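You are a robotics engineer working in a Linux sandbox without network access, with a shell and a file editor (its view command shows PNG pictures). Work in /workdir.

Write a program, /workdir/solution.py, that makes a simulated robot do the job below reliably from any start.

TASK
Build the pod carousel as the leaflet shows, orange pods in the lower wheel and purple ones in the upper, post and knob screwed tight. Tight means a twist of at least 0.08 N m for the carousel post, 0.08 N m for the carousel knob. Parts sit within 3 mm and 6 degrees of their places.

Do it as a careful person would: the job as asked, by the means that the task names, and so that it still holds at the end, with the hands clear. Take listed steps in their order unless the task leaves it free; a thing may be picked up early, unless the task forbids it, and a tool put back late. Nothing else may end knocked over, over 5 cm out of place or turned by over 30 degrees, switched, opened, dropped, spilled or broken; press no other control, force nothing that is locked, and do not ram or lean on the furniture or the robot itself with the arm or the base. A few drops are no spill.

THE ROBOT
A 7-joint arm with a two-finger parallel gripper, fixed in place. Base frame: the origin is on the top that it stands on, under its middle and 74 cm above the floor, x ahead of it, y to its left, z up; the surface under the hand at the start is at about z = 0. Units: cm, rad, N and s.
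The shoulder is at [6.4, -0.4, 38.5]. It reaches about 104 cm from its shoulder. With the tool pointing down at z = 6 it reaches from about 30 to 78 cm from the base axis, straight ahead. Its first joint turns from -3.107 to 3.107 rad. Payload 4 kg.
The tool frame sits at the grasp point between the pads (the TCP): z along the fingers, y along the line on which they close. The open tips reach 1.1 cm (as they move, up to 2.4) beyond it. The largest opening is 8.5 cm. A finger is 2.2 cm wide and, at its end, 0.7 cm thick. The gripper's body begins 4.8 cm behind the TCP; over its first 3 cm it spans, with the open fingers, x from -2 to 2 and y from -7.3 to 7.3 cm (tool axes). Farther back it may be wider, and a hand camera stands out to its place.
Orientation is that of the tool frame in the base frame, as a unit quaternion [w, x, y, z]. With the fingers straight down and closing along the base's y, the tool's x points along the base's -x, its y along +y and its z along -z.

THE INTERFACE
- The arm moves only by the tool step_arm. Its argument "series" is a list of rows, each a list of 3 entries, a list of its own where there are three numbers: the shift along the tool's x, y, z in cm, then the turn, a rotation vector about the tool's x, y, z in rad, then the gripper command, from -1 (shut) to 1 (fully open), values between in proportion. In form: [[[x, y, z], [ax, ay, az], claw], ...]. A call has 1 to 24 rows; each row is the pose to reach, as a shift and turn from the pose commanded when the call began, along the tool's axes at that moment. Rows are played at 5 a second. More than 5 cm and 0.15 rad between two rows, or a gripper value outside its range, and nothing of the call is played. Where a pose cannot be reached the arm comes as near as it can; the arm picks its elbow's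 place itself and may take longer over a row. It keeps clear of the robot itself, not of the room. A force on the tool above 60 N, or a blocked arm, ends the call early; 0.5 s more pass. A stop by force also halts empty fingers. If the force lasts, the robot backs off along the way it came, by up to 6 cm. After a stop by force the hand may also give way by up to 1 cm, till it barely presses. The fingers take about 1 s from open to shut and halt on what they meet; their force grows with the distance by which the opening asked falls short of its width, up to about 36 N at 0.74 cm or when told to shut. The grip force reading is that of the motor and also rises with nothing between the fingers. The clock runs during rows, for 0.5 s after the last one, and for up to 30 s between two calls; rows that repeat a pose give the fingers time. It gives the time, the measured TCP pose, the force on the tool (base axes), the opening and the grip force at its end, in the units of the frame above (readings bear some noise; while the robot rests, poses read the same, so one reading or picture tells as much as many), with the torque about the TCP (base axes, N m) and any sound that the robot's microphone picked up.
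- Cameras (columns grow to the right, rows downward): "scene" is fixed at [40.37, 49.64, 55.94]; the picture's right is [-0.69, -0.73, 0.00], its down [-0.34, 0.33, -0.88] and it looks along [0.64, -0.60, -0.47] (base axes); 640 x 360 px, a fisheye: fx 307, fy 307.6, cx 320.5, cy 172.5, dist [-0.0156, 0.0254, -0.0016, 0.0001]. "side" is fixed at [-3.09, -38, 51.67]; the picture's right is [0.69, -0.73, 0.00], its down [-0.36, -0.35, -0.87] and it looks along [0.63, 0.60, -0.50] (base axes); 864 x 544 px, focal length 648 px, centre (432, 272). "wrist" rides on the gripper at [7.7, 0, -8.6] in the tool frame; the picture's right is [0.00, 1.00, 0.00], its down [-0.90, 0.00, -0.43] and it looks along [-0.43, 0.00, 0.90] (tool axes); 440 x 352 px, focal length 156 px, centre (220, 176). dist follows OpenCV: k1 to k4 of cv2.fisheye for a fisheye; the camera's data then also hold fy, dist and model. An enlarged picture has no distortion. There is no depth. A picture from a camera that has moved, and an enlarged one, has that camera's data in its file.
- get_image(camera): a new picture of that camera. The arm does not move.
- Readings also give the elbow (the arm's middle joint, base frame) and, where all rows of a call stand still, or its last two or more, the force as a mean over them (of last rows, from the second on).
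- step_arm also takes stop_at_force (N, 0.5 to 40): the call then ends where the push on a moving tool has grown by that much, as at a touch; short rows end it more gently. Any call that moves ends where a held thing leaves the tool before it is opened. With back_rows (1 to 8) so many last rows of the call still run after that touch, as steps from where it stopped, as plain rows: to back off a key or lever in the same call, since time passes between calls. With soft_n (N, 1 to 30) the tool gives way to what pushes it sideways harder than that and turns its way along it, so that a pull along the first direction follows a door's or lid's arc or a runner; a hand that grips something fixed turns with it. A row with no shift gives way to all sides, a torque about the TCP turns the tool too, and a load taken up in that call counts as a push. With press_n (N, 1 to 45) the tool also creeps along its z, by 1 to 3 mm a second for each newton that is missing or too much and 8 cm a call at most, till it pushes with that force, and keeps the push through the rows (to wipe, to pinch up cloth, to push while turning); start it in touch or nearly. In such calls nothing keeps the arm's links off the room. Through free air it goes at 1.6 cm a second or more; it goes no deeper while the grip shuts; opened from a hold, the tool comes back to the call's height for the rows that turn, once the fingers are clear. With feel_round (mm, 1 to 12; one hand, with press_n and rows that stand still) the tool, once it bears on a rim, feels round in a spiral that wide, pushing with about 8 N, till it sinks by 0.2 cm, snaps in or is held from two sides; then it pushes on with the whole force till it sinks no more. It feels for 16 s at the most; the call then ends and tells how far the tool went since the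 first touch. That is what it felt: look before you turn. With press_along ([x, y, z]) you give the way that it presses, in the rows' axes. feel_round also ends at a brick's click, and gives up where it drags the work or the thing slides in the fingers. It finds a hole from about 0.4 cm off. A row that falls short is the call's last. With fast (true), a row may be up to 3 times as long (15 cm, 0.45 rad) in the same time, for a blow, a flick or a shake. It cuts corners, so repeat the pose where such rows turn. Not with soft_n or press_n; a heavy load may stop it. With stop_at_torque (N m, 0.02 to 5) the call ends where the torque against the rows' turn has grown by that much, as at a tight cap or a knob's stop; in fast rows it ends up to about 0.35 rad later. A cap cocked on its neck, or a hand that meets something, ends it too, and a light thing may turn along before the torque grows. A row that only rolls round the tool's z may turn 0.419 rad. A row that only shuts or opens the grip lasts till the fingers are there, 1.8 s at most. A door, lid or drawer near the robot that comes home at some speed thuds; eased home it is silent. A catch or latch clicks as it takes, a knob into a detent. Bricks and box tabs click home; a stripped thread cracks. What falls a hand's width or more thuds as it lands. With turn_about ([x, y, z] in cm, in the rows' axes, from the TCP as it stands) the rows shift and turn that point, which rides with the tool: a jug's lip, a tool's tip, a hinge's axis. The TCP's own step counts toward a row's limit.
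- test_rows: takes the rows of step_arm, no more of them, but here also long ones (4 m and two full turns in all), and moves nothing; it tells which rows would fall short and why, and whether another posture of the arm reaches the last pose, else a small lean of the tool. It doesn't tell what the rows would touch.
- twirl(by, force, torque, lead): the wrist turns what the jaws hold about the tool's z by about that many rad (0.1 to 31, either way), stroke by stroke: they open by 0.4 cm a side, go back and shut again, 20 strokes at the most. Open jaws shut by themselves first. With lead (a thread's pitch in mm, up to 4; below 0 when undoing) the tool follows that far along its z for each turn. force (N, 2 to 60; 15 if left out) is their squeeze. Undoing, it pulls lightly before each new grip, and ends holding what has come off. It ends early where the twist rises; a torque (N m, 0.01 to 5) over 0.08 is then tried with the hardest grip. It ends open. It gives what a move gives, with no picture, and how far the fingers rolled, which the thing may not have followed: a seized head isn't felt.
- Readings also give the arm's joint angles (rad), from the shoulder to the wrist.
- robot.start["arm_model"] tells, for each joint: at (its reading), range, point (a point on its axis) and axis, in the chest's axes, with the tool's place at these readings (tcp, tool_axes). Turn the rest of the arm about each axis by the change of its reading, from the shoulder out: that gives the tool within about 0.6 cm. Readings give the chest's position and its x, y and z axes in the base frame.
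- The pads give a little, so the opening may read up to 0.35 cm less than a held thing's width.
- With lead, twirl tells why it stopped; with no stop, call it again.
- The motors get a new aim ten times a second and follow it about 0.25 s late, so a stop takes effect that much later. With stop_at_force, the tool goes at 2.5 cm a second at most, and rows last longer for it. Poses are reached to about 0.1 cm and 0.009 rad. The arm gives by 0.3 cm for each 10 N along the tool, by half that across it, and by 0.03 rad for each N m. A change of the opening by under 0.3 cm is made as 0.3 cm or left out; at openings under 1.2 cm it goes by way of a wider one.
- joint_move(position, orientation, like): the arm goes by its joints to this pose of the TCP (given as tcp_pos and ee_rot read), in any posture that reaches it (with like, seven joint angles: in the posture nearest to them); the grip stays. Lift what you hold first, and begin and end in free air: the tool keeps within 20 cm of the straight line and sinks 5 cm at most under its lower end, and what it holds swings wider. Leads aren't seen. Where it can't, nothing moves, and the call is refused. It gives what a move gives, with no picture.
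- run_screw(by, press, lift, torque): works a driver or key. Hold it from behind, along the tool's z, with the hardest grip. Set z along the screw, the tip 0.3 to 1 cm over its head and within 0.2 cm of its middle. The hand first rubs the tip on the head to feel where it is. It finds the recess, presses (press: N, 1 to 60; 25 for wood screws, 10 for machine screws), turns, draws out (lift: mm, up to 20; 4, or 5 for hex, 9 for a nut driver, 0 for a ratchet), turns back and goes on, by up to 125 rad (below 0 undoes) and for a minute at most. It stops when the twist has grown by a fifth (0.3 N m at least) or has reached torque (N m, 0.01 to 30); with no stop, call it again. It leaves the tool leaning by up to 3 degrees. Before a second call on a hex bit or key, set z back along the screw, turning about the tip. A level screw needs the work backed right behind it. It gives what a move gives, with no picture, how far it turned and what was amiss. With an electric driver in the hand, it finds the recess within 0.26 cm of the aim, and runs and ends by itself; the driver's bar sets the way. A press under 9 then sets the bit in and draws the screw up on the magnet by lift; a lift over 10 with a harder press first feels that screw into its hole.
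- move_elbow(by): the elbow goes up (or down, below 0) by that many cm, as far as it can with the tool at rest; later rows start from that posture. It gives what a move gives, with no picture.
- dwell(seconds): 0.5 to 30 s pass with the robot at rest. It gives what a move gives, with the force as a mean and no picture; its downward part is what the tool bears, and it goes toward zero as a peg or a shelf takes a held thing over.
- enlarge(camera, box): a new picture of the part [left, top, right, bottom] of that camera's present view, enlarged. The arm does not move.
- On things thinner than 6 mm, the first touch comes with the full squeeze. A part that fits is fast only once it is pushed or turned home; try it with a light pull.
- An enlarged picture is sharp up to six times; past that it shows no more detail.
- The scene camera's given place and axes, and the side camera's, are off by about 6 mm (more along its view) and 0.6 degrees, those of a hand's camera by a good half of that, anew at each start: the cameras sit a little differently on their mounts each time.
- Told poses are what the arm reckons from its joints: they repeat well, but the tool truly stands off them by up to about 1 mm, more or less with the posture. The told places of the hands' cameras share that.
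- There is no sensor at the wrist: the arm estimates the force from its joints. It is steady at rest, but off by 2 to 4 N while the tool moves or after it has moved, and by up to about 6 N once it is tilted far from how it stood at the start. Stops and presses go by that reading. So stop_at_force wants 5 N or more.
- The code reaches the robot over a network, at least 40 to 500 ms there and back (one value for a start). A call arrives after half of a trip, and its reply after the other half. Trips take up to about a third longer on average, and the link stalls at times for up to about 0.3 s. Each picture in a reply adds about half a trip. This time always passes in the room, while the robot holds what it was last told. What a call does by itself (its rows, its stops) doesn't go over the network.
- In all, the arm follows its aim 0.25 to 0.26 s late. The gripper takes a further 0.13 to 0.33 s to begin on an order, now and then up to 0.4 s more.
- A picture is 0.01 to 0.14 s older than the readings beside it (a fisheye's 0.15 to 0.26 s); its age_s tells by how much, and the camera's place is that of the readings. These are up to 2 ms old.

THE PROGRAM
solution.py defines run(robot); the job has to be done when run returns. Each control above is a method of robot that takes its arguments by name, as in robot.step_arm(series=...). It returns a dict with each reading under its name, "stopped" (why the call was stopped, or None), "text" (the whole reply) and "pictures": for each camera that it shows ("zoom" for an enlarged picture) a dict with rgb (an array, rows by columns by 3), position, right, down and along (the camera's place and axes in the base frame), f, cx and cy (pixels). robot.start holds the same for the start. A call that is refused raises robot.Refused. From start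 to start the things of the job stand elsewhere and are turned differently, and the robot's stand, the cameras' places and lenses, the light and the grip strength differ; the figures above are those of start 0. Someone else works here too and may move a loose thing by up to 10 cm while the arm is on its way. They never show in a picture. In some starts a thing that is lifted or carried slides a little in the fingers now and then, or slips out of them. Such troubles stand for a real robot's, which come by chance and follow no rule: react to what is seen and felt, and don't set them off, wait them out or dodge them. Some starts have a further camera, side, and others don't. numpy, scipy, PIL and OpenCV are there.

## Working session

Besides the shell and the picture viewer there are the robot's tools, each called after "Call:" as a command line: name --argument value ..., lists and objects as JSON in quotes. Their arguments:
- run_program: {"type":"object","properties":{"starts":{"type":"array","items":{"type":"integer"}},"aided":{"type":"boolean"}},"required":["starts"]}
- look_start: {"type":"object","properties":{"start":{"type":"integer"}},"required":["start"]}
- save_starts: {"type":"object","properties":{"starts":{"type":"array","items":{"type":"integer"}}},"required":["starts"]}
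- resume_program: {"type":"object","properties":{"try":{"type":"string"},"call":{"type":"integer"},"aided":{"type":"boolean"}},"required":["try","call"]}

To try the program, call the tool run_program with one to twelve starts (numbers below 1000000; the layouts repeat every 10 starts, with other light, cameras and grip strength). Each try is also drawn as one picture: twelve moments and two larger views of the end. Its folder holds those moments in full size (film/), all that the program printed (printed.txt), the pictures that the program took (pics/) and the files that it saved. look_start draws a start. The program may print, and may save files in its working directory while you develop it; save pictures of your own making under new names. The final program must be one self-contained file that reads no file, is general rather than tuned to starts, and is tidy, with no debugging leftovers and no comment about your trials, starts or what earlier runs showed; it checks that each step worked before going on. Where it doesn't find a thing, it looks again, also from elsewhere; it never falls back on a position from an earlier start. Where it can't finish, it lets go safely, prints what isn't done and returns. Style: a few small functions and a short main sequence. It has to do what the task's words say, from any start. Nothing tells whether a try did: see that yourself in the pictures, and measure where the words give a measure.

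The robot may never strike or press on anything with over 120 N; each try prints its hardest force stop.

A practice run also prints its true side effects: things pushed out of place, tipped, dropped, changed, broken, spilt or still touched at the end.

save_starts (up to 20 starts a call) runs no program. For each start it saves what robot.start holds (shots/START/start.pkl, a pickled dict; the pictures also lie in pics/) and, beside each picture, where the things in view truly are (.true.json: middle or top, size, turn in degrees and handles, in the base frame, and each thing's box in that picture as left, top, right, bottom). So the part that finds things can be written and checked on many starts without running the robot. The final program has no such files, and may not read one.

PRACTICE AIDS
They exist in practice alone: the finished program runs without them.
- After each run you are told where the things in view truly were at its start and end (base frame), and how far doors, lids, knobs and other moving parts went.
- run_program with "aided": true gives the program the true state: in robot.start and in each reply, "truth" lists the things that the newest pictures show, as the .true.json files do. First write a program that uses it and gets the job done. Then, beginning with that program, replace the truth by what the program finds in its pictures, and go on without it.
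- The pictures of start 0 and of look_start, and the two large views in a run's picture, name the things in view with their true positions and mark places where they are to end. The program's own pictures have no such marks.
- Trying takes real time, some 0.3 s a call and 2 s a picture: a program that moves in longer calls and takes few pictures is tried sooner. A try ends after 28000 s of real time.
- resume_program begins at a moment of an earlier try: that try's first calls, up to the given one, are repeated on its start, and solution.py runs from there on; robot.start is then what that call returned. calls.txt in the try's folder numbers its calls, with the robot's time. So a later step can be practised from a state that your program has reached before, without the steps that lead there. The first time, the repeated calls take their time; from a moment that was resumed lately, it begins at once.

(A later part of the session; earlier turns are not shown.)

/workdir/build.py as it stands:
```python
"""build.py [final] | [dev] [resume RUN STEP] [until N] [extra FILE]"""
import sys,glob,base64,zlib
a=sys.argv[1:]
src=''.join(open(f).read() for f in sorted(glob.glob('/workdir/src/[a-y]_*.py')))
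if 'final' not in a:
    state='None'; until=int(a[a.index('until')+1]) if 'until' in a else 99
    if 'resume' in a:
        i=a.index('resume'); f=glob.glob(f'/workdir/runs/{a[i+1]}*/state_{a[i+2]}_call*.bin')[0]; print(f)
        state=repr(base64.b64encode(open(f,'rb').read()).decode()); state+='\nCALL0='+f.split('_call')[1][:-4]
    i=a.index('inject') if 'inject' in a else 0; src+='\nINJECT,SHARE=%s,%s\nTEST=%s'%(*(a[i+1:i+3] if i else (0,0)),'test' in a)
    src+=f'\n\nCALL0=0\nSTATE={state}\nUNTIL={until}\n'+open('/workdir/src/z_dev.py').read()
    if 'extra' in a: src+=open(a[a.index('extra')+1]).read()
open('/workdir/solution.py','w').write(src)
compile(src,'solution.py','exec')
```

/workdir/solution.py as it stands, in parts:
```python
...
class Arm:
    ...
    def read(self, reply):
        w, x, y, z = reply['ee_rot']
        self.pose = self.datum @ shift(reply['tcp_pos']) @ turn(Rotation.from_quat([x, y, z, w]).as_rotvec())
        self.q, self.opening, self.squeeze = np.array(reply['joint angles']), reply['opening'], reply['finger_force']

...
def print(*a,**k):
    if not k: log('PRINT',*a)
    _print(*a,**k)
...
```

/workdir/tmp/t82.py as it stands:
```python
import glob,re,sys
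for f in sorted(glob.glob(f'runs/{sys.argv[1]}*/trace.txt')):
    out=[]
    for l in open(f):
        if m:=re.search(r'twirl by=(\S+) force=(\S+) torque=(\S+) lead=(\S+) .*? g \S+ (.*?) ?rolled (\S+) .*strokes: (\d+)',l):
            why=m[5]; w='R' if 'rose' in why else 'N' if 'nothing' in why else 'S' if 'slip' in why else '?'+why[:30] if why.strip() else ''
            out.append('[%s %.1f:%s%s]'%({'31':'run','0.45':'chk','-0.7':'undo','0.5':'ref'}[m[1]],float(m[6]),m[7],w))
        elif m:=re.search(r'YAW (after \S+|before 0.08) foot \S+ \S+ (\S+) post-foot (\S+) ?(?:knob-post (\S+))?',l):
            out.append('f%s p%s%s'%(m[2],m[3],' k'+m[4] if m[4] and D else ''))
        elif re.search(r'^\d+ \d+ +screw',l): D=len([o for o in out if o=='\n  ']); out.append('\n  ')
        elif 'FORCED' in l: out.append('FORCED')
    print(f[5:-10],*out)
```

Call:
run_program --starts '[213,101,158,212,217,211,106,108,155,219,164,167]' --aided true

```text
start 213: the program ran to its end; ended at 1130 s after 439 calls; force stops 0; side effects: none; picture: runs/034_start213/film.png
truly, at the start (base frame, cm): carousel foot middle [52.0, 20.8, 1.4], turned -132.0 degrees; brass bearing middle [49.7, 49.3, 0.6], turned -158.0 degrees; spacer sleeve middle [33.5, -10.2, 2.2], turned -44.0 degrees; pod wheel middle [67.2, 18.4, 1.2], turned -90.0 degrees; hazelnut coffee pod middle [90.3, 27.7, 2.2], turned 166.0 degrees; hazelnut coffee pod middle [80.9, 35.0, 2.2], turned -22.0 degrees; hazelnut coffee pod middle [38.6, 29.1, 2.2], turned 80.0 degrees; hazelnut coffee pod middle [72.9, 37.3, 2.2], turned 139.0 degrees; pod wheel middle [44.5, -1.1, 1.2], turned 39.0 degrees; espresso coffee pod middle [29.7, 24.6, 2.2], turned -115.0 degrees; espresso coffee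 pod middle [24.8, 15.0, 2.2], turned -45.0 degrees; espresso coffee pod middle [25.3, 2.4, 2.2], turned -27.0 degrees; espresso coffee pod middle [35.6, -17.7, 2.2], turned 88.0 degrees; carousel post middle [38.7, 13.2, 1.1], turned -21.0 degrees; carousel knob middle [61.1, 43.8, 1.5], turned -29.0 degrees; carousel leaflet middle [73.4, -4.3, 13.3], turned -135.0 degrees
truly, at the end (base frame, cm): carousel foot middle [52.1, 21.0, 1.4], turned -149.0 degrees; brass bearing middle [52.1, 21.0, 3.8], turned 139.0 degrees; spacer sleeve middle [52.1, 21.0, 9.0], turned 23.0 degrees; pod wheel middle [52.0, 21.0, 12.4], turned -149.0 degrees; hazelnut coffee pod middle [56.8, 23.9, 7.0], turned 70.0 degrees; hazelnut coffee pod middle [54.8, 16.5, 7.0], turned 45.0 degrees; hazelnut coffee pod middle [47.3, 18.2, 7.0], turned 17.0 degrees; hazelnut coffee pod middle [49.2, 25.8, 7.0], turned 2.0 degrees; pod wheel middle [52.0, 21.0, 5.6], turned -59.0 degrees; espresso coffee pod middle [47.3, 18.2, 13.8], turned -95.0 degrees; espresso coffee pod middle [49.2, 25.7, 13.8], turned 1.0 degrees; espresso coffee pod middle [56.6, 24.0, 13.8], turned -133.0 degrees; espresso coffee pod middle [54.8, 16.5, 13.8], turned 79.0 degrees; carousel post middle [52.1, 21.0, 8.4], turned -95.0 degrees; carousel knob middle [52.1, 21.0, 16.3], turned 103.0 degrees; carousel leaflet middle [73.4, -4.3, 13.3], turned -135.0 degrees
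calls 439 pics 113 time 1130.0 cpu 103

start 101: the program ran to its end; ended at 1230 s after 486 calls; force stops 0; side effects: none; picture: runs/034_start101/film.png
truly, at the start (base frame, cm): carousel foot middle [51.3, 12.0, 1.4], turned -141.0 degrees; brass bearing middle [78.1, 23.1, 0.6], turned -4.0 degrees; spacer sleeve middle [26.1, -8.9, 2.2], turned -101.0 degrees; pod wheel middle [67.2, 11.3, 1.2], turned -90.0 degrees; hazelnut coffee pod middle [80.3, 44.6, 2.2], turned -35.0 degrees; hazelnut coffee pod middle [47.6, 26.4, 2.2], turned -31.0 degrees; hazelnut coffee pod middle [47.4, 42.7, 2.2], turned -48.0 degrees; hazelnut coffee pod middle [62.1, 42.2, 2.2], turned 44.0 degrees; pod wheel middle [50.9, -4.9, 1.2], turned -90.0 degrees; espresso coffee pod middle [22.8, 19.1, 2.2], turned 87.0 degrees; espresso coffee pod middle [27.1, 3.2, 2.2], turned -122.0 degrees; espresso coffee pod middle [44.5, -23.1, 2.2], turned 160.0 degrees; espresso coffee pod middle [26.2, -20.2, 2.2], turned 141.0 degrees; carousel post middle [36.3, 21.4, 1.1], turned 175.0 degrees; carousel knob middle [60.5, 29.4, 1.5], turned 136.0 degrees
truly, at the end (base frame, cm): carousel foot middle [51.4, 12.0, 1.4], turned -160.0 degrees; brass bearing middle [51.4, 12.0, 3.8], turned 111.0 degrees; spacer sleeve middle [51.4, 11.9, 9.0], turned 173.0 degrees; pod wheel middle [51.4, 12.0, 12.4], turned 28.0 degrees; hazelnut coffee pod middle [54.0, 7.2, 7.0], turned 16.0 degrees; hazelnut coffee pod middle [46.5, 9.4, 7.0], turned 73.0 degrees; hazelnut coffee pod middle [48.7, 16.8, 7.0], turned -46.0 degrees; hazelnut coffee pod middle [56.3, 14.5, 7.0], turned -17.0 degrees; pod wheel middle [51.4, 11.9, 5.6], turned -62.0 degrees; espresso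 coffee pod middle [56.2, 14.5, 13.8], turned 126.0 degrees; espresso coffee pod middle [53.9, 7.1, 13.8], turned -51.0 degrees; espresso coffee pod middle [46.5, 9.4, 13.8], turned 173.0 degrees; espresso coffee pod middle [48.8, 16.8, 13.8], turned 112.0 degrees; carousel post middle [51.4, 12.0, 8.4], turned -127.0 degrees; carousel knob middle [51.4, 12.0, 16.3], turned 92.0 degrees; carousel leaflet middle [72.5, -10.3, 13.3], turned -135.0 degrees
Trying again: the fingers missed the bearing
Trying again: the wheel left the fingers
calls 486 pics 126 time 1229.6 cpu 102

start 158: the program ran to its end; ended at 1167 s after 453 calls; force stops 0; side effects: none; picture: runs/034_start158/film.png
truly, at the start (base frame, cm): carousel foot middle [48.3, 18.2, 1.4], turned -127.0 degrees; brass bearing middle [62.8, 41.7, 0.6], turned -133.0 degrees; spacer sleeve middle [19.9, 10.9, 2.2], turned -113.0 degrees; pod wheel middle [69.0, 22.5, 1.2], turned -76.0 degrees; hazelnut coffee pod middle [34.3, 16.4, 2.2], turned 136.0 degrees; hazelnut coffee pod middle [90.1, 28.2, 2.2], turned 120.0 degrees; hazelnut coffee pod middle [70.0, 34.1, 2.2], turned -137.0 degrees; hazelnut coffee pod middle [80.9, 32.5, 2.2], turned -121.0 degrees; pod wheel middle [50.9, 2.1, 1.2], turned -90.0 degrees; espresso coffee pod middle [23.8, 24.3, 2.2], turned -145.0 degrees; espresso coffee pod middle [34.1, -8.9, 2.2], turned 152.0 degrees; espresso coffee pod middle [41.0, 33.8, 2.2], turned -160.0 degrees; espresso coffee pod middle [31.0, -1.7, 2.2], turned 40.0 degrees; carousel post middle [28.0, 6.9, 1.1], turned -174.0 degrees; carousel knob middle [54.7, 31.4, 1.5], turned -65.0 degrees
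truly, at the end (base frame, cm): carousel foot middle [48.4, 18.3, 1.4], turned -143.0 degrees; brass bearing middle [48.3, 18.3, 3.8], turned 130.0 degrees; spacer sleeve middle [48.4, 18.3, 9.0], turned -59.0 degrees; pod wheel middle [48.4, 18.3, 12.4], turned -134.0 degrees; hazelnut coffee pod middle [44.6, 14.4, 7.0], turned 169.0 degrees; hazelnut coffee pod middle [52.2, 14.6, 7.0], turned 174.0 degrees; hazelnut coffee pod middle [44.4, 22.2, 7.0], turned -75.0 degrees; hazelnut coffee pod middle [52.2, 22.2, 7.0], turned 77.0 degrees; pod wheel middle [48.4, 18.3, 5.6], turned -44.0 degrees; espresso coffee pod middle [44.5, 14.4, 13.8], turned -131.0 degrees; espresso coffee pod middle [44.4, 22.2, 13.8], turned 143.0 degrees; espresso coffee pod middle [52.2, 22.4, 13.8], turned -172.0 degrees; espresso coffee pod middle [52.2, 14.5, 13.8], turned -22.0 degrees; carousel post middle [48.4, 18.3, 8.4], turned 87.0 degrees; carousel knob middle [48.4, 18.3, 16.3], turned 91.0 degrees; carousel leaflet middle [71.2, -5.8, 13.3], turned -134.0 degrees
calls 453 pics 114 time 1167.1 cpu 103

start 212: the program ran to its end; ended at 1236 s after 492 calls; force stops 0; side effects: none; picture: runs/034_start212/film.png
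truly, at the start (base frame, cm): carousel foot middle [52.8, 22.6, 1.4], turned -133.0 degrees; brass bearing middle [74.1, 46.9, 0.6], turned -169.0 degrees; spacer sleeve middle [37.9, 16.2, 2.2], turned 26.0 degrees; pod wheel middle [70.7, 21.9, 1.2], turned -90.0 degrees; hazelnut coffee pod middle [59.9, 34.5, 2.2], turned -168.0 degrees; hazelnut coffee pod middle [51.7, 39.6, 2.2], turned -140.0 degrees; hazelnut coffee pod middle [86.0, 43.8, 2.2], turned -154.0 degrees; hazelnut coffee pod middle [63.1, 50.3, 2.2], turned 164.0 degrees; pod wheel middle [53.5, 4.9, 1.2], turned -98.0 degrees; espresso coffee pod middle [30.7, 22.6, 2.2], turned 89.0 degrees; espresso coffee pod middle [52.0, -16.5, 2.2], turned -122.0 degrees; espresso coffee pod middle [36.2, 29.0, 2.2], turned 13.0 degrees; espresso coffee pod middle [26.7, 11.4, 2.2], turned 157.0 degrees; carousel post middle [34.9, -7.9, 1.1], turned -123.0 degrees; carousel knob middle [45.0, 34.1, 1.5], turned 151.0 degrees; carousel leaflet middle [76.1, 0.3, 13.3], turned -135.0 degrees
truly, at the end (base frame, cm): carousel foot middle [52.7, 22.5, 1.4], turned -147.0 degrees; brass bearing middle [52.8, 22.5, 3.8], turned 100.0 degrees; spacer sleeve middle [52.8, 22.5, 9.0], turned 110.0 degrees; pod wheel middle [52.7, 22.5, 12.4], turned -88.0 degrees; hazelnut coffee pod middle [58.3, 22.6, 7.0], turned -82.0 degrees; hazelnut coffee pod middle [47.3, 22.3, 7.0], turned -180.0 degrees; hazelnut coffee pod middle [53.1, 17.1, 7.0], turned -99.0 degrees; hazelnut coffee pod middle [52.7, 27.8, 7.0], turned 24.0 degrees; pod wheel middle [52.8, 22.5, 5.6], turned -89.0 degrees; espresso coffee pod middle [52.6, 27.9, 13.8], turned -178.0 degrees; espresso coffee pod middle [52.9, 17.1, 13.8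], turned -76.0 degrees; espresso coffee pod middle [47.3, 22.3, 13.8], turned 1.0 degrees; espresso coffee pod middle [58.3, 22.6, 13.8], turned -130.0 degrees; carousel post middle [52.7, 22.5, 8.4], turned -84.0 degrees; carousel knob middle [52.7, 22.5, 16.3], turned 75.0 degrees; carousel leaflet middle [76.1, 0.3, 13.3], turned -135.0 degrees
Trying again: the purple pod left the fingers
calls 492 pics 129 time 1235.8 cpu 120

start 217: the program ran to its end; ended at 1277 s after 480 calls; force stops 0; side effects: none; picture: runs/034_start217/film.png
truly, at the start (base frame, cm): carousel foot middle [52.5, 10.4, 1.4], turned -157.0 degrees; brass bearing middle [77.0, 40.5, 0.6], turned 153.0 degrees; spacer sleeve middle [42.4, -19.6, 2.2], turned -13.0 degrees; pod wheel middle [67.2, 11.3, 1.2], turned -90.0 degrees; hazelnut coffee pod middle [72.8, 29.1, 2.2], turned 165.0 degrees; hazelnut coffee pod middle [57.7, 27.5, 2.2], turned 112.0 degrees; hazelnut coffee pod middle [85.0, 16.4, 2.2], turned -154.0 degrees; hazelnut coffee pod middle [61.4, 46.1, 2.2], turned -7.0 degrees; pod wheel middle [50.9, -5.0, 1.2], turned -90.0 degrees; espresso coffee pod middle [28.9, -4.2, 2.2], turned -32.0 degrees; espresso coffee pod middle [16.4, 6.9, 2.2], turned 114.0 degrees; espresso coffee pod middle [37.6, 20.2, 2.2], turned 124.0 degrees; espresso coffee pod middle [34.9, -16.0, 2.2], turned -156.0 degrees; carousel post middle [45.3, 39.4, 1.1], turned -60.0 degrees; carousel knob middle [46.2, 22.8, 1.5], turned -170.0 degrees
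truly, at the end (base frame, cm): carousel foot middle [52.6, 10.4, 1.4], turned -171.0 degrees; brass bearing middle [52.6, 10.4, 3.8], turned 53.0 degrees; spacer sleeve middle [52.5, 10.5, 9.0], turned 34.0 degrees; pod wheel middle [52.6, 10.4, 12.4], turned -148.0 degrees; hazelnut coffee pod middle [49.7, 15.1, 7.0], turned -131.0 degrees; hazelnut coffee pod middle [48.0, 7.7, 7.0], turned -83.0 degrees; hazelnut coffee pod middle [57.2, 13.4, 7.0], turned 96.0 degrees; hazelnut coffee pod middle [55.5, 5.9, 7.0], turned -78.0 degrees; pod wheel middle [52.6, 10.5, 5.6], turned -58.0 degrees; espresso coffee pod middle [55.6, 5.8, 13.8], turned 51.0 degrees; espresso coffee pod middle [57.3, 13.5, 13.8], turned -171.0 degrees; espresso coffee pod middle [49.7, 15.1, 13.8], turned 126.0 degrees; espresso coffee pod middle [48.1, 7.6, 13.8], turned 135.0 degrees; carousel post middle [52.6, 10.4, 8.4], turned 147.0 degrees; carousel knob middle [52.6, 10.4, 16.3], turned 72.0 degrees; carousel leaflet middle [72.3, -12.1, 13.3], turned -134.0 degrees
calls 480 pics 123 time 1277.2 cpu 108

start 211: the program ran to its end; ended at 1112 s after 445 calls; force stops 0; side effects: none; picture: runs/034_start211/film.png
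truly, at the start (base frame, cm): carousel foot middle [51.3, 12.0, 1.4], turned -141.0 degrees; brass bearing middle [78.1, 23.0, 0.6], turned -4.0 degrees; spacer sleeve middle [26.1, -8.9, 2.2], turned -101.0 degrees; pod wheel middle [67.2, 11.3, 1.2], turned -90.0 degrees; hazelnut coffee pod middle [80.3, 44.6, 2.2], turned -35.0 degrees; hazelnut coffee pod middle [47.6, 26.4, 2.2], turned -31.0 degrees; hazelnut coffee pod middle [47.4, 42.7, 2.2], turned -48.0 degrees; hazelnut coffee pod middle [62.1, 42.2, 2.2], turned 44.0 degrees; pod wheel middle [50.9, -5.0, 1.2], turned -90.0 degrees; espresso coffee pod middle [22.8, 19.1, 2.2], turned 87.0 degrees; espresso coffee pod middle [27.1, 3.2, 2.2], turned -122.0 degrees; espresso coffee pod middle [44.5, -23.1, 2.2], turned 160.0 degrees; espresso coffee pod middle [26.1, -20.2, 2.2], turned 141.0 degrees; carousel post middle [36.3, 21.4, 1.1], turned 175.0 degrees; carousel knob middle [60.5, 29.4, 1.5], turned 136.0 degrees; carousel leaflet middle [72.5, -10.3, 13.3], turned -135.0 degrees
truly, at the end (base frame, cm): carousel foot middle [51.3, 12.0, 1.4], turned -159.0 degrees; brass bearing middle [51.3, 11.9, 3.8], turned -52.0 degrees; spacer sleeve middle [51.4, 12.0, 9.0], turned -22.0 degrees; pod wheel middle [51.4, 12.0, 12.4], turned -149.0 degrees; hazelnut coffee pod middle [54.1, 7.2, 7.0], turned 3.0 degrees; hazelnut coffee pod middle [46.6, 9.1, 7.0], turned -66.0 degrees; hazelnut coffee pod middle [48.5, 16.7, 7.0], turned -27.0 degrees; hazelnut coffee pod middle [56.0, 14.8, 7.0], turned -30.0 degrees; pod wheel middle [51.3, 12.0, 5.6], turned -59.0 degrees; espresso coffee pod middle [46.5, 9.1, 13.8], turned 84.0 degrees; espresso coffee pod middle [56.0, 14.7, 13.8], turned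 -64.0 degrees; espresso coffee pod middle [54.2, 7.3, 13.8], turned -144.0 degrees; espresso coffee pod middle [48.5, 16.7, 13.8], turned 126.0 degrees; carousel post middle [51.3, 12.0, 8.4], turned -123.0 degrees; carousel knob middle [51.3, 12.0, 16.3], turned 93.0 degrees; carousel leaflet middle [72.5, -10.3, 13.3], turned -135.0 degrees
calls 445 pics 111 time 1111.9 cpu 91

start 106: the program ran to its end; ended at 1279 s after 496 calls; force stops 0; side effects: none; picture: runs/034_start106/film.png
truly, at the start (base frame, cm): carousel foot middle [52.3, 11.2, 1.4], turned -129.0 degrees; spacer sleeve middle [30.4, 11.5, 2.2], turned 61.0 degrees; pod wheel middle [67.2, 11.3, 1.2], turned -90.0 degrees; hazelnut coffee pod middle [48.6, 45.6, 2.2], turned 2.0 degrees; hazelnut coffee pod middle [86.5, 30.8, 2.2], turned 171.0 degrees; hazelnut coffee pod middle [56.9, 25.9, 2.2], turned -92.0 degrees; hazelnut coffee pod middle [63.0, 47.8, 2.2], turned 79.0 degrees; pod wheel middle [50.9, -5.0, 1.2], turned -90.0 degrees; espresso coffee pod middle [34.1, 17.7, 2.2], turned -88.0 degrees; espresso coffee pod middle [27.4, -17.1, 2.2], turned -117.0 degrees; espresso coffee pod middle [38.5, -19.9, 2.2], turned -148.0 degrees; espresso coffee pod middle [34.8, -11.8, 2.2], turned 160.0 degrees; carousel post middle [31.9, -1.0, 1.1], turned 57.0 degrees; carousel knob middle [43.0, 27.8, 1.5], turned 22.0 degrees
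truly, at the end (base frame, cm): carousel foot middle [52.3, 11.1, 1.4], turned -139.0 degrees; brass bearing middle [52.4, 11.1, 3.8], turned 30.0 degrees; spacer sleeve middle [52.3, 11.0, 9.0], turned 117.0 degrees; pod wheel middle [52.4, 11.1, 12.4], turned -151.0 degrees; hazelnut coffee pod middle [49.7, 15.8, 7.0], turned 7.0 degrees; hazelnut coffee pod middle [57.2, 13.8, 7.0], turned 50.0 degrees; hazelnut coffee pod middle [47.7, 8.3, 7.0], turned 25.0 degrees; hazelnut coffee pod middle [55.3, 6.2, 7.0], turned 110.0 degrees; pod wheel middle [52.4, 11.0, 5.6], turned -60.0 degrees; espresso coffee pod middle [49.8, 15.8, 13.8], turned -65.0 degrees; espresso coffee pod middle [57.3, 13.8, 13.8], turned -115.0 degrees; espresso coffee pod middle [55.1, 6.3, 13.8], turned -81.0 degrees; espresso coffee pod middle [47.7, 8.5, 13.8], turned 140.0 degrees; carousel post middle [52.3, 11.1, 8.4], turned 167.0 degrees; carousel knob middle [52.3, 11.1, 16.3], turned 138.0 degrees; carousel leaflet middle [73.6, -10.4, 13.3], turned -137.0 degrees
Trying again: the post left the fingers
calls 496 pics 128 time 1278.9 cpu 111

start 108: the program ran to its end; ended at 1272 s after 492 calls; force stops 0; side effects: none; picture: runs/034_start108/film.png
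truly, at the start (base frame, cm): carousel foot middle [48.3, 18.2, 1.4], turned -127.0 degrees; brass bearing middle [62.8, 41.7, 0.6], turned -133.0 degrees; spacer sleeve middle [19.9, 10.9, 2.2], turned -113.0 degrees; pod wheel middle [69.0, 22.5, 1.2], turned -76.0 degrees; hazelnut coffee pod middle [34.3, 16.4, 2.2], turned 136.0 degrees; hazelnut coffee pod middle [90.1, 28.2, 2.2], turned 120.0 degrees; hazelnut coffee pod middle [70.0, 34.1, 2.2], turned -137.0 degrees; hazelnut coffee pod middle [80.9, 32.5, 2.2], turned -121.0 degrees; pod wheel middle [50.9, 2.1, 1.2], turned -90.0 degrees; espresso coffee pod middle [23.8, 24.3, 2.2], turned -145.0 degrees; espresso coffee pod middle [34.1, -8.9, 2.2], turned 152.0 degrees; espresso coffee pod middle [41.0, 33.8, 2.2], turned -160.0 degrees; espresso coffee pod middle [31.0, -1.7, 2.2], turned 40.0 degrees; carousel post middle [28.0, 6.9, 1.1], turned -174.0 degrees; carousel knob middle [54.7, 31.4, 1.5], turned -65.0 degrees; carousel leaflet middle [71.2, -5.8, 13.3], turned -134.0 degrees
truly, at the end (base frame, cm): carousel foot middle [48.3, 18.2, 1.4], turned -131.0 degrees; brass bearing middle [48.4, 18.3, 3.8], turned 130.0 degrees; spacer sleeve middle [48.3, 18.3, 9.0], turned -79.0 degrees; pod wheel middle [48.4, 18.3, 12.4], turned -146.0 degrees; hazelnut coffee pod middle [43.9, 15.2, 7.0], turned 135.0 degrees; hazelnut coffee pod middle [52.9, 21.1, 7.0], turned 7.0 degrees; hazelnut coffee pod middle [45.4, 22.7, 7.0], turned -80.0 degrees; hazelnut coffee pod middle [51.5, 13.7, 7.0], turned -51.0 degrees; pod wheel middle [48.4, 18.3, 5.6], turned -56.0 degrees; espresso coffee pod middle [52.9, 21.3, 13.8], turned -148.0 degrees; espresso coffee pod middle [43.9, 15.2, 13.8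], turned 83.0 degrees; espresso coffee pod middle [45.3, 22.8, 13.8], turned 180.0 degrees; espresso coffee pod middle [51.5, 13.8, 13.8], turned 12.0 degrees; carousel post middle [48.3, 18.2, 8.4], turned 95.0 degrees; carousel knob middle [48.3, 18.2, 16.3], turned -78.0 degrees; carousel leaflet middle [71.2, -5.8, 13.3], turned -134.0 degrees
calls 492 pics 121 time 1271.8 cpu 98

start 155: the program ran to its end; ended at 1154 s after 466 calls; force stops 0; side effects: none; picture: runs/034_start155/film.png
truly, at the start (base frame, cm): carousel foot middle [16.2, -51.3, 1.4], turned 127.0 degrees; brass bearing middle [38.3, -78.0, 0.6], turned -26.0 degrees; spacer sleeve middle [-14.7, -36.1, 2.2], turned -77.0 degrees; pod wheel middle [11.3, -67.2, 1.2], turned -180.0 degrees; hazelnut coffee pod middle [33.7, -54.1, 2.2], turned 84.0 degrees; hazelnut coffee pod middle [25.2, -40.9, 2.2], turned -30.0 degrees; hazelnut coffee pod middle [42.0, -57.8, 2.2], turned -74.0 degrees; hazelnut coffee pod middle [46.7, -71.6, 2.2], turned -96.0 degrees; pod wheel middle [-3.5, -49.3, 1.2], turned 176.0 degrees; espresso coffee pod middle [12.1, -23.7, 2.2], turned -111.0 degrees; espresso coffee pod middle [-22.1, -43.4, 2.2], turned -97.0 degrees; espresso coffee pod middle [-11.2, -30.3, 2.2], turned 145.0 degrees; espresso coffee pod middle [7.1, -34.7, 2.2], turned 30.0 degrees; carousel post middle [-6.6, -22.1, 1.1], turned 108.0 degrees; carousel knob middle [28.4, -83.2, 1.5], turned 97.0 degrees; carousel leaflet middle [-10.3, -73.5, 13.3], turned 135.0 degrees
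truly, at the end (base frame, cm): carousel foot middle [16.3, -51.3, 1.4], turned 117.0 degrees; brass bearing middle [16.3, -51.3, 3.8], turned -134.0 degrees; spacer sleeve middle [16.3, -51.3, 9.0], turned -47.0 degrees; pod wheel middle [16.3, -51.4, 12.4], turned -167.0 degrees; hazelnut coffee pod middle [11.0, -52.7, 7.0], turned 39.0 degrees; hazelnut coffee pod middle [15.0, -46.0, 7.0], turned -2.0 degrees; hazelnut coffee pod middle [17.5, -56.7, 7.0], turned -122.0 degrees; hazelnut coffee pod middle [21.6, -50.1, 7.0], turned 148.0 degrees; pod wheel middle [16.3, -51.4, 5.6], turned -167.0 degrees; espresso coffee pod middle [17.6, -56.7, 13.8], turned -86.0 degrees; espresso coffee pod middle [11.0, -52.6, 13.8], turned -75.0 degrees; espresso coffee pod middle [21.7, -50.1, 13.8], turned 72.0 degrees; espresso coffee pod middle [15.2, -46.0, 13.8], turned -16.0 degrees; carousel post middle [16.3, -51.3, 8.4], turned -168.0 degrees; carousel knob middle [16.3, -51.3, 16.3], turned -6.0 degrees; carousel leaflet middle [-10.3, -73.5, 13.3], turned 135.0 degrees
calls 466 pics 116 time 1154.2 cpu 109

start 219: the program ran to its end; ended at 1243 s after 497 calls; force stops 0; side effects: none; picture: runs/034_start219/film.png
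truly, at the start (base frame, cm): carousel foot middle [42.4, -6.9, 1.4], turned -33.0 degrees; brass bearing middle [17.1, 21.8, 0.6], turned 60.0 degrees; spacer sleeve middle [50.0, -16.3, 2.2], turned 163.0 degrees; pod wheel middle [37.4, 15.5, 1.2], turned -61.0 degrees; hazelnut coffee pod middle [34.5, -17.9, 2.2], turned -160.0 degrees; hazelnut coffee pod middle [17.0, 1.3, 2.2], turned 128.0 degrees; hazelnut coffee pod middle [29.5, 34.9, 2.2], turned -40.0 degrees; hazelnut coffee pod middle [20.7, 9.3, 2.2], turned -129.0 degrees; pod wheel middle [62.2, -8.1, 1.2], turned 24.0 degrees; espresso coffee pod middle [51.9, -33.2, 2.2], turned -37.0 degrees; espresso coffee pod middle [45.0, -27.4, 2.2], turned 48.0 degrees; espresso coffee pod middle [64.8, -36.4, 2.2], turned -61.0 degrees; espresso coffee pod middle [79.3, -3.0, 2.2], turned 179.0 degrees; carousel post middle [24.6, -0.2, 1.1], turned 138.0 degrees; carousel knob middle [27.2, -9.9, 1.5], turned -44.0 degrees; thumb nut middle [75.7, -37.5, 0.7], turned 135.0 degrees
truly, at the end (base frame, cm): carousel foot middle [42.4, -6.9, 1.4], turned -42.0 degrees; brass bearing middle [42.4, -6.9, 3.8], turned 82.0 degrees; spacer sleeve middle [42.4, -6.9, 9.0], turned 176.0 degrees; pod wheel middle [42.4, -6.9, 12.4], turned -122.0 degrees; hazelnut coffee pod middle [39.6, -11.5, 7.0], turned 165.0 degrees; hazelnut coffee pod middle [37.7, -4.0, 7.0], turned -164.0 degrees; hazelnut coffee pod middle [47.1, -9.9, 7.0], turned -124.0 degrees; hazelnut coffee pod middle [45.4, -2.2, 7.0], turned -119.0 degrees; pod wheel middle [42.4, -6.9, 5.6], turned -32.0 degrees; espresso coffee pod middle [45.3, -2.3, 13.8], turned -22.0 degrees; espresso coffee pod middle [37.7, -4.0, 13.8], turned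 -19.0 degrees; espresso coffee pod middle [39.5, -11.6, 13.8], turned -2.0 degrees; espresso coffee pod middle [47.1, -9.9, 13.8], turned -161.0 degrees; carousel post middle [42.4, -6.9, 8.4], turned 82.0 degrees; carousel knob middle [42.4, -6.9, 16.3], turned 169.0 degrees; carousel leaflet middle [64.6, 20.2, 13.3], turned -45.0 degrees
Trying again: the fingers missed the bearing
calls 497 pics 125 time 1242.7 cpu 116

start 164: the program ran to its end; ended at 1405 s after 512 calls; force stops 0; side effects: none; picture: runs/034_start164/film.png
truly, at the start (base frame, cm): carousel foot middle [39.7, -3.9, 1.4], turned -42.0 degrees; brass bearing middle [12.6, 30.9, 0.6], turned 110.0 degrees; spacer sleeve middle [70.3, -21.2, 2.2], turned -7.0 degrees; pod wheel middle [41.7, 14.1, 1.2], turned 0.0 degrees; hazelnut coffee pod middle [21.6, 0.7, 2.2], turned 99.0 degrees; hazelnut coffee pod middle [15.9, 16.4, 2.2], turned -19.0 degrees; hazelnut coffee pod middle [32.4, 31.2, 2.2], turned 163.0 degrees; hazelnut coffee pod middle [22.3, 24.5, 2.2], turned 41.0 degrees; pod wheel middle [58.0, -2.1, 1.2], turned 0.0 degrees; espresso coffee pod middle [65.1, -38.3, 2.2], turned -39.0 degrees; espresso coffee pod middle [44.4, -16.6, 2.2], turned -157.0 degrees; espresso coffee pod middle [46.2, -28.9, 2.2], turned 22.0 degrees; espresso coffee pod middle [36.2, -22.1, 2.2], turned 82.0 degrees; carousel post middle [24.5, -14.0, 1.1], turned -59.0 degrees; carousel knob middle [28.4, 4.6, 1.5], turned -121.0 degrees; thumb nut middle [71.4, -41.7, 0.7], turned 135.0 degrees
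truly, at the end (base frame, cm): carousel foot middle [39.7, -3.8, 1.4], turned -58.0 degrees; brass bearing middle [39.6, -3.9, 3.8], turned 142.0 degrees; spacer sleeve middle [39.7, -3.8, 9.0], turned -179.0 degrees; pod wheel middle [39.7, -3.9, 5.6], turned 2.0 degrees; hazelnut coffee pod middle [39.5, 1.5, 7.0], turned 128.0 degrees; hazelnut coffee pod middle [34.2, -4.0, 7.0], turned -173.0 degrees; hazelnut coffee pod middle [45.1, -3.8, 7.0], turned 123.0 degrees; hazelnut coffee pod middle [39.8, -9.4, 7.0], turned -115.0 degrees; pod wheel middle [39.7, -3.8, 12.4], turned 2.0 degrees; espresso coffee pod middle [45.2, -3.7, 13.8], turned -102.0 degrees; espresso coffee pod middle [34.3, -4.0, 13.8], turned 177.0 degrees; espresso coffee pod middle [39.9, -9.3, 13.8], turned 7.0 degrees; espresso coffee pod middle [39.7, 1.5, 13.8], turned -102.0 degrees; carousel post middle [39.7, -3.8, 8.4], turned 128.0 degrees; carousel knob middle [39.7, -3.8, 16.3], turned 83.0 degrees; carousel leaflet middle [63.9, 20.0, 13.3], turned -44.0 degrees
calls 512 pics 132 time 1404.8 cpu 132

start 167: the program ran to its end; ended at 1220 s after 487 calls; force stops 0; side effects: none; picture: runs/034_start167/film.png
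truly, at the start (base frame, cm): carousel foot middle [52.5, 10.4, 1.4], turned -157.0 degrees; brass bearing middle [77.0, 40.5, 0.6], turned 153.0 degrees; spacer sleeve middle [42.4, -19.6, 2.2], turned -13.0 degrees; pod wheel middle [67.2, 11.3, 1.2], turned -90.0 degrees; hazelnut coffee pod middle [72.8, 29.2, 2.2], turned 165.0 degrees; hazelnut coffee pod middle [57.7, 27.5, 2.2], turned 112.0 degrees; hazelnut coffee pod middle [85.0, 16.4, 2.2], turned -154.0 degrees; hazelnut coffee pod middle [61.4, 46.1, 2.2], turned -7.0 degrees; pod wheel middle [50.9, -4.9, 1.2], turned -90.0 degrees; espresso coffee pod middle [28.9, -4.2, 2.2], turned -32.0 degrees; espresso coffee pod middle [16.4, 7.0, 2.2], turned 114.0 degrees; espresso coffee pod middle [37.6, 20.2, 2.2], turned 124.0 degrees; espresso coffee pod middle [34.9, -16.0, 2.2], turned -156.0 degrees; carousel post middle [45.3, 39.4, 1.1], turned -60.0 degrees; carousel knob middle [46.2, 22.8, 1.5], turned -170.0 degrees; carousel leaflet middle [72.3, -12.1, 13.3], turned -134.0 degrees
truly, at the end (base frame, cm): carousel foot middle [52.6, 10.3, 1.4], turned -174.0 degrees; brass bearing middle [52.6, 10.4, 3.8], turned 56.0 degrees; spacer sleeve middle [52.6, 10.3, 9.0], turned -168.0 degrees; pod wheel middle [52.6, 10.4, 12.4], turned -132.0 degrees; hazelnut coffee pod middle [56.7, 6.8, 7.0], turned -150.0 degrees; hazelnut coffee pod middle [49.0, 6.4, 7.0], turned 18.0 degrees; hazelnut coffee pod middle [56.4, 14.5, 7.0], turned 87.0 degrees; hazelnut coffee pod middle [48.5, 14.1, 7.0], turned 56.0 degrees; pod wheel middle [52.6, 10.4, 5.6], turned -43.0 degrees; espresso coffee pod middle [56.7, 6.6, 13.8], turned -122.0 degrees; espresso coffee pod middle [56.4, 14.4, 13.8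], turned 159.0 degrees; espresso coffee pod middle [48.6, 14.1, 13.8], turned 135.0 degrees; espresso coffee pod middle [48.9, 6.3, 13.8], turned -171.0 degrees; carousel post middle [52.6, 10.3, 8.4], turned -131.0 degrees; carousel knob middle [52.6, 10.3, 16.3], turned -91.0 degrees; carousel leaflet middle [72.3, -12.1, 13.3], turned -134.0 degrees
Trying again: the post left the fingers
Trying again: the post slid in the fingers
Trying again: the fingers missed the orange pod
calls 487 pics 126 time 1220.0 cpu 122
```

```bash
cd /workdir; python tmp/t82.py 034; grep -h -i -E "crack|sound" runs/034*/trace.txt | cut -c1-220 | sed 's/.*##/##/' | sort | uniq -c | sort -rn | head; for s in 213 101 219; do grep -A8 -E "twirl by=31.*lead=1.0" runs/034_start$s/trace.txt | grep -E "\. " | tail -8 | cut -c1-170; echo; done
```

```text
034_start101 
   [run 13.1:5] f-141 p2 FORCED [run 0.0:0N] f-141 p2 [run 11.7:6R] f-141 p53 f-141 p34 [chk 0.0:2R] f-141 p32 [undo -0.0:2R] f-141 p32 [ref 0.3:2R] f-141 p32 
   [run 10.6:4] f-141 p32 k328 [run 12.6:5] f-141 p32 k329 [run 12.6:5] f-142 p33 k330 [run 1.7:3R] f-142 p33 k233 f-148 p32 k217 [chk 0.0:2R] f-152 p33 k218 [undo 0.0:2R] f-152 p32 k220 [ref 0.0:2R] f-160 p33 k219
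034_start106 
   [run 15.9:6] f-129 p115 [run 8.8:5R] f-130 p319 f-131 p314 [chk 0.0:2R] f-131 p314 [undo -0.0:2R] f-131 p314 [ref 0.5:1] f-131 p313 
   [run 13.6:5] f-131 p313 k268 FORCED [run 0.0:0N] f-131 p313 k268 [run 16.8:6] f-131 p313 k27 [run 6.5:5R] f-131 p313 k349 f-131 p306 k330 [chk 0.0:2R] f-133 p306 k331 [undo -0.0:2R] f-133 p306 k333 [ref 0.0:2R] f-139 p306 k331
034_start108 
   [run 14.0:5] f-127 p149 [run 10.5:6R] f-127 p241 f-127 p235 [chk 0.0:2R] f-127 p234 [undo -0.0:2R] f-127 p234 [ref 0.5:1] f-127 p234 
   [run 14.8:5] f-127 p234 k55 FORCED [run 0.0:0N] f-127 p234 k55 [run 14.8:5] f-127 p234 k285 [run 7.7:5R] f-127 p234 k201 f-127 p226 k185 [chk 0.0:2R] f-128 p226 k188 [undo 0.0:2R] f-128 p225 k190 [ref 0.0:2R] f-131 p226 k187
034_start155 
   [run 14.8:5] f127 p308 [run 10.0:6R] f127 p93 f127 p84 [chk 0.0:2R] f127 p84 [undo -0.0:2R] f127 p84 [ref 0.5:1] f127 p82 
   [run 13.8:5] f127 p82 k91 [run 12.6:5] f127 p82 k90 [run 11.0:6R] f127 p82 k177 f126 p75 k161 [chk 0.0:2R] f123 p75 k162 [undo -0.0:2R] f123 p75 k165 [ref 0.0:2R] f117 p75 k162
034_start158 
   [run 14.0:5] f-127 p153 [run 10.6:6R] f-127 p243 f-127 p230 [chk 0.0:2R] f-127 p234 [undo 0.0:2R] f-127 p239 [ref 0.0:2R] f-127 p230 
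   [run 10.6:4] f-127 p230 k112 [run 12.6:5] f-127 p230 k113 [run 12.6:5] f-127 p230 k112 [run 1.2:3R] f-127 p230 k18 f-132 p229 k3 [chk 0.0:2R] f-136 p230 k5 [undo 0.0:2R] f-136 p230 k7 [ref 0.0:2R] f-143 p230 k4
034_start164 
   [run 16.4:6] f-42 p326 FORCED [run 0.0:0N] f-42 p326 [run 8.1:5R] f-42 p202 f-42 p185 [chk 0.0:2R] f-42 p185 [undo -0.0:2R] f-42 p185 [ref 0.0:2R] f-43 p186 
   [run 11.2:5] f-43 p186 k33 [run 12.6:5] f-43 p185 k36 [run 12.6:5] f-43 p185 k37 [run 1.1:3R] f-43 p185 k330 f-45 p185 k313 [chk 0.0:2R] f-50 p186 k315 [undo 0.0:2R] f-50 p185 k317 [ref 0.0:2R] f-58 p186 k315
034_start167 
   [run 16.2:6] f-157 p194 [run 8.3:5R] f-157 p62 f-160 p43 [chk 0.0:2R] f-160 p43 [undo -0.0:2R] f-160 p43 [ref 0.3:2R] f-161 p43 
   [run 13.4:5] f-160 p42 k348 [run 12.6:5] f-160 p42 k348 [run 11.2:6R] f-160 p42 k57 f-163 p42 k38 [chk 0.0:2R] f-166 p42 k40 [undo 0.0:2R] f-166 p42 k43 [ref 0.0:2R] f-174 p43 k40
034_start211 
   [run 16.2:6] f-141 p185 FORCED [run 0.0:0N] f-141 p185 [run 8.4:5R] f-142 p54 f-142 p35 [chk 0.0:2R] f-142 p35 [undo 0.0:2R] f-144 p35 [ref 0.0:2R] f-144 p36 
   [run 10.6:4] f-144 p36 k325 [run 12.6:5] f-144 p36 k324 [run 12.6:5] f-144 p36 k324 [run 1.3:3R] f-144 p36 k233 f-148 p35 k214 [chk 0.0:2R] f-152 p36 k215 [undo 0.0:2R] f-152 p36 k218 [ref 0.0:2R] f-159 p36 k216
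034_start212 
   [run 18.0:6] f-133 p112 [run 6.3:4R] f-133 p83 f-134 p63 [chk 0.0:2R] f-134 p65 [undo 0.0:2R] f-134 p66 [ref 0.0:2R] f-134 p65 
   [run 13.8:5] f-134 p65 k87 [run 12.6:5] f-134 p65 k87 [run 10.6:6R] f-134 p65 k177 f-136 p62 k158 [chk 0.0:2R] f-140 p63 k159 [undo 0.0:2R] f-140 p62 k161 [ref 0.0:2R] f-147 p63 k159
034_start213 
   [run 18.0:6] f-132 p107 FORCED [run 0.0:0N] f-132 p107 [run 6.5:4R] f-132 p75 f-132 p61 [chk 0.0:2R] f-132 p60 [undo 0.0:2R] f-132 p61 [ref 0.5:2] f-133 p54 
   [run 14.1:5] f-133 p54 k108 [run 12.6:5] f-133 p54 k109 [run 10.6:6R] f-133 p54 k216 f-138 p54 k197 [chk 0.0:2R] f-142 p55 k198 [undo 0.0:2R] f-142 p54 k200 [ref 0.0:2R] f-149 p54 k198
034_start217 
   [run 16.2:6] f-157 p109 [run 8.3:5R] f-157 p338 f-157 p319 [chk 0.0:2R] f-157 p322 [undo 0.0:2R] f-157 p327 [ref 0.0:2R] f-157 p318 
   [run 13.6:5] f-157 p318 k223 [run 12.6:5] f-157 p318 k222 [run 10.6:6R] f-157 p318 k304 f-161 p318 k284 [chk 0.0:2R] f-164 p318 k285 [undo 0.0:2R] f-164 p318 k287 [ref 0.0:2R] f-171 p318 k285
034_start219 
   [run 14.3:6] f-33 p27 [run 10.6:6R] f-33 p139 f-33 p133 [chk 0.0:2R] f-33 p133 [undo -0.0:2R] f-33 p133 [ref 0.5:1] f-33 p133 
   [run 13.4:5] f-33 p133 k35 [run 12.6:5] f-33 p133 k35 [run 11.2:6R] f-33 p133 k102 f-33 p125 k85 [chk 0.0:2R] f-35 p124 k87 [undo 0.0:2R] f-35 p124 k89 [ref 0.0:2R] f-42 p124 k87
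425 1001    . twirl by=31 force=20 torque=0.05 lead=1.0 p [52.07 20.99 18.99] F [ 0.7 -0.6 -0.3] o 5.0 g 0.0  rolled 12.566 torque: [0.07, 0.07, 0.12] strokes: 5
426 1077    . twirl by=31 force=20 torque=0.05 lead=1.0 p [52.04 20.97 18.94] F [ 1.7  0.9 -1.6] o 4.93 g 0.0 the twist at the wrist rose to the torque asked for rolled 1
427 1078    . step_  p [52.04 20.98 18.94] F [ 1.8  0.9 -1.5] o 4.22 g 0.0 
428 1080    . step_  p [52.1  20.93 18.94] F [-1.7  1.1  0.1] o 4.22 g 0.0 
429 1081    . step_  p [52.05 20.97 18.93] F [-1.7  1.1  0.6] o 3.33 g 29.7 
430 1083    . step_  p [52.05 21.05 18.93] F [0.9 0.6 5.3] o 3.37 g 30.0 
431 1084    . step_  p [52.04 21.06 18.93] F [ 0.6  0.9 -0.1] o 4.22 g 0.1 
432 1098    . twirl by=0.45 force=40 torque=0.08 lead=1.0 p [52.12 21.08 18.97] F [-0.5  0.5 -1.5] o 4.9 g 0.0 the twist at the wrist rose to the torque asked for rolled 

472 1150    . twirl by=31 force=20 torque=0.05 lead=1.0 p [51.25 11.92 18.9 ] F [-1.4  0.6 -1. ] o 5.01 g 0.1  rolled 12.566 torque: [-0.2, -0.15, 0.11] strokes: 5
473 1178    . twirl by=31 force=20 torque=0.05 lead=1.0 p [51.25 11.87 18.94] F [-1.   0.3  0.3] o 5.01 g 0.0 the twist at the wrist rose to the torque asked for rolled 1
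474 1179    . step_  p [51.25 11.87 18.93] F [-1.1  0.2  0.3] o 4.2 g 0.1 
475 1180    . step_  p [51.3  11.78 18.95] F [-0.4  0.7 -1.1] o 4.2 g 0.0 
476 1182    . step_  p [51.23 11.87 18.95] F [-1.5  1.4 -0.2] o 3.33 g 23.6 
477 1184    . step_  p [51.34 11.91 18.92] F [-2.2  1.8  4.2] o 3.33 g 24.1 
478 1185    . step_  p [51.33 11.91 18.92] F [-1.1  1.6 -1.3] o 4.2 g 0.1 
479 1198    . twirl by=0.45 force=40 torque=0.08 lead=1.0 p [51.35 11.91 18.94] F [-0.8  0.  -0.2] o 4.93 g 0.1 the twist at the wrist rose to the torque asked for rolled

480 1108    . twirl by=31 force=20 torque=0.05 lead=1.0 p [42.45 -6.95 18.93] F [-0.2 -2.3  1.1] o 5.04 g 0.0  rolled 12.566 torque: [0.29, 0.07, -0.19] strokes: 5
481 1185    . twirl by=31 force=20 torque=0.05 lead=1.0 p [42.43 -6.9  18.8 ] F [-0.9 -0.3 -0.1] o 4.99 g 0.0 the twist at the wrist rose to the torque asked for rolled 1
482 1186    . step_  p [42.43 -6.91 18.8 ] F [-0.9 -0.4 -0.3] o 4.21 g 0.1 
483 1188    . step_  p [42.48 -6.88 18.85] F [2.2 1.8 0. ] o 4.21 g 0.1 
484 1189    . step_  p [42.42 -6.9  18.84] F [0.4 2.  1.4] o 3.33 g 19.6 
485 1191    . step_  p [42.45 -6.91 18.82] F [-1.6  0.1  9.1] o 3.33 g 19.5 
486 1192    . step_  p [42.44 -6.91 18.82] F [ 0.3 -0.9  2.5] o 4.21 g 0.1 
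487 1205    . twirl by=0.45 force=40 torque=0.08 lead=1.0 p [42.43 -6.89 18.82] F [ 0.  -0.1  1.7] o 4.91 g 0.1 the twist at the wrist rose to the torque asked for rolled
```

```bash
cd /workdir; python build.py final; cp solution.py tmp/final_035.py; cp -r src tmp/src_035; wc solution.py; awk 'length>125' solution.py | wc -l; python -m pyflakes solution.py 2>&1 | head; grep -n -i -E "truth|open\(|pickle|start [0-9]|trial|debug|layout|imwrite" solution.py; python - <<'EOF'
import ast,re
s=open('/workdir/solution.py').read(); t=ast.parse(s)
names=[n.name for n in ast.walk(t) if isinstance(n,(ast.FunctionDef,ast.ClassDef))]+[x.id for n in t.body if isinstance(n,ast.Assign) for y in n.targets for x in ast.walk(y) if isinstance(x,ast.Name)]+[a.asname or a.name for n in t.body if isinstance(n,(ast.Import,ast.ImportFrom)) for a in n.names]
print([n for n in names if len(re.findall(r'\b%s\b'%n,s))<2])
EOF
sed -n 1,70p solution.py
```

```text
 1767 11185 87289 solution.py
0
python3.13: No module named pyflakes
['run']
"""Builds the pod carousel, finding its parts with the wrist camera. Lengths are in cm, angles in rad."""
from collections import Counter
from contextlib import suppress
from dataclasses import dataclass, replace
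from functools import lru_cache
from itertools import product

import cv2
import numpy as np
from numpy.linalg import inv, norm
from scipy.ndimage import binary_fill_holes, map_coordinates
from scipy.optimize import least_squares, minimize
from scipy.spatial import KDTree
from scipy.spatial.transform import Rotation

X, Y, Z = np.eye(3)
DEG = np.pi / 180


class GiveUp(Exception):
    """The job cannot go on."""


class Retry(Exception):
    """A step went wrong and has to begin again."""


# ---------------------------------------------------------------- poses (4 x 4 matrices, also in stacks)

def shift(v):
    v = np.asarray(v, float)
    pose = np.tile(np.eye(4), v.shape[:-1] + (1, 1))
    pose[..., :3, 3] = v
    return pose


def turn(axis, angle=1.0):
    v = np.asarray(angle, float)[..., None] * axis
    pose = shift(0 * v)
    pose[..., :3, :3] = Rotation.from_rotvec(v.reshape(-1, 3)).as_matrix().reshape(v.shape + (3,))
    return pose


def up(height):
    return shift(np.asarray(height, float)[..., None] * Z)


def carry(pose, points):
    return np.asarray(points) @ pose[..., :3, :3].swapaxes(-1, -2) + pose[..., None, :3, 3]


def place_of(pose):
    return pose[..., :3, 3]


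def rotvec(pose):
    return Rotation.from_matrix(pose[:3, :3]).as_rotvec()


def heading(v):
    return np.arctan2(v[..., 1], v[..., 0])


def circle(count):
    angle = np.arange(count) * 2 * np.pi / count
    return np.stack([np.cos(angle), np.sin(angle), 0 * angle], 1)


# ---------------------------------------------------------------- the parts
```

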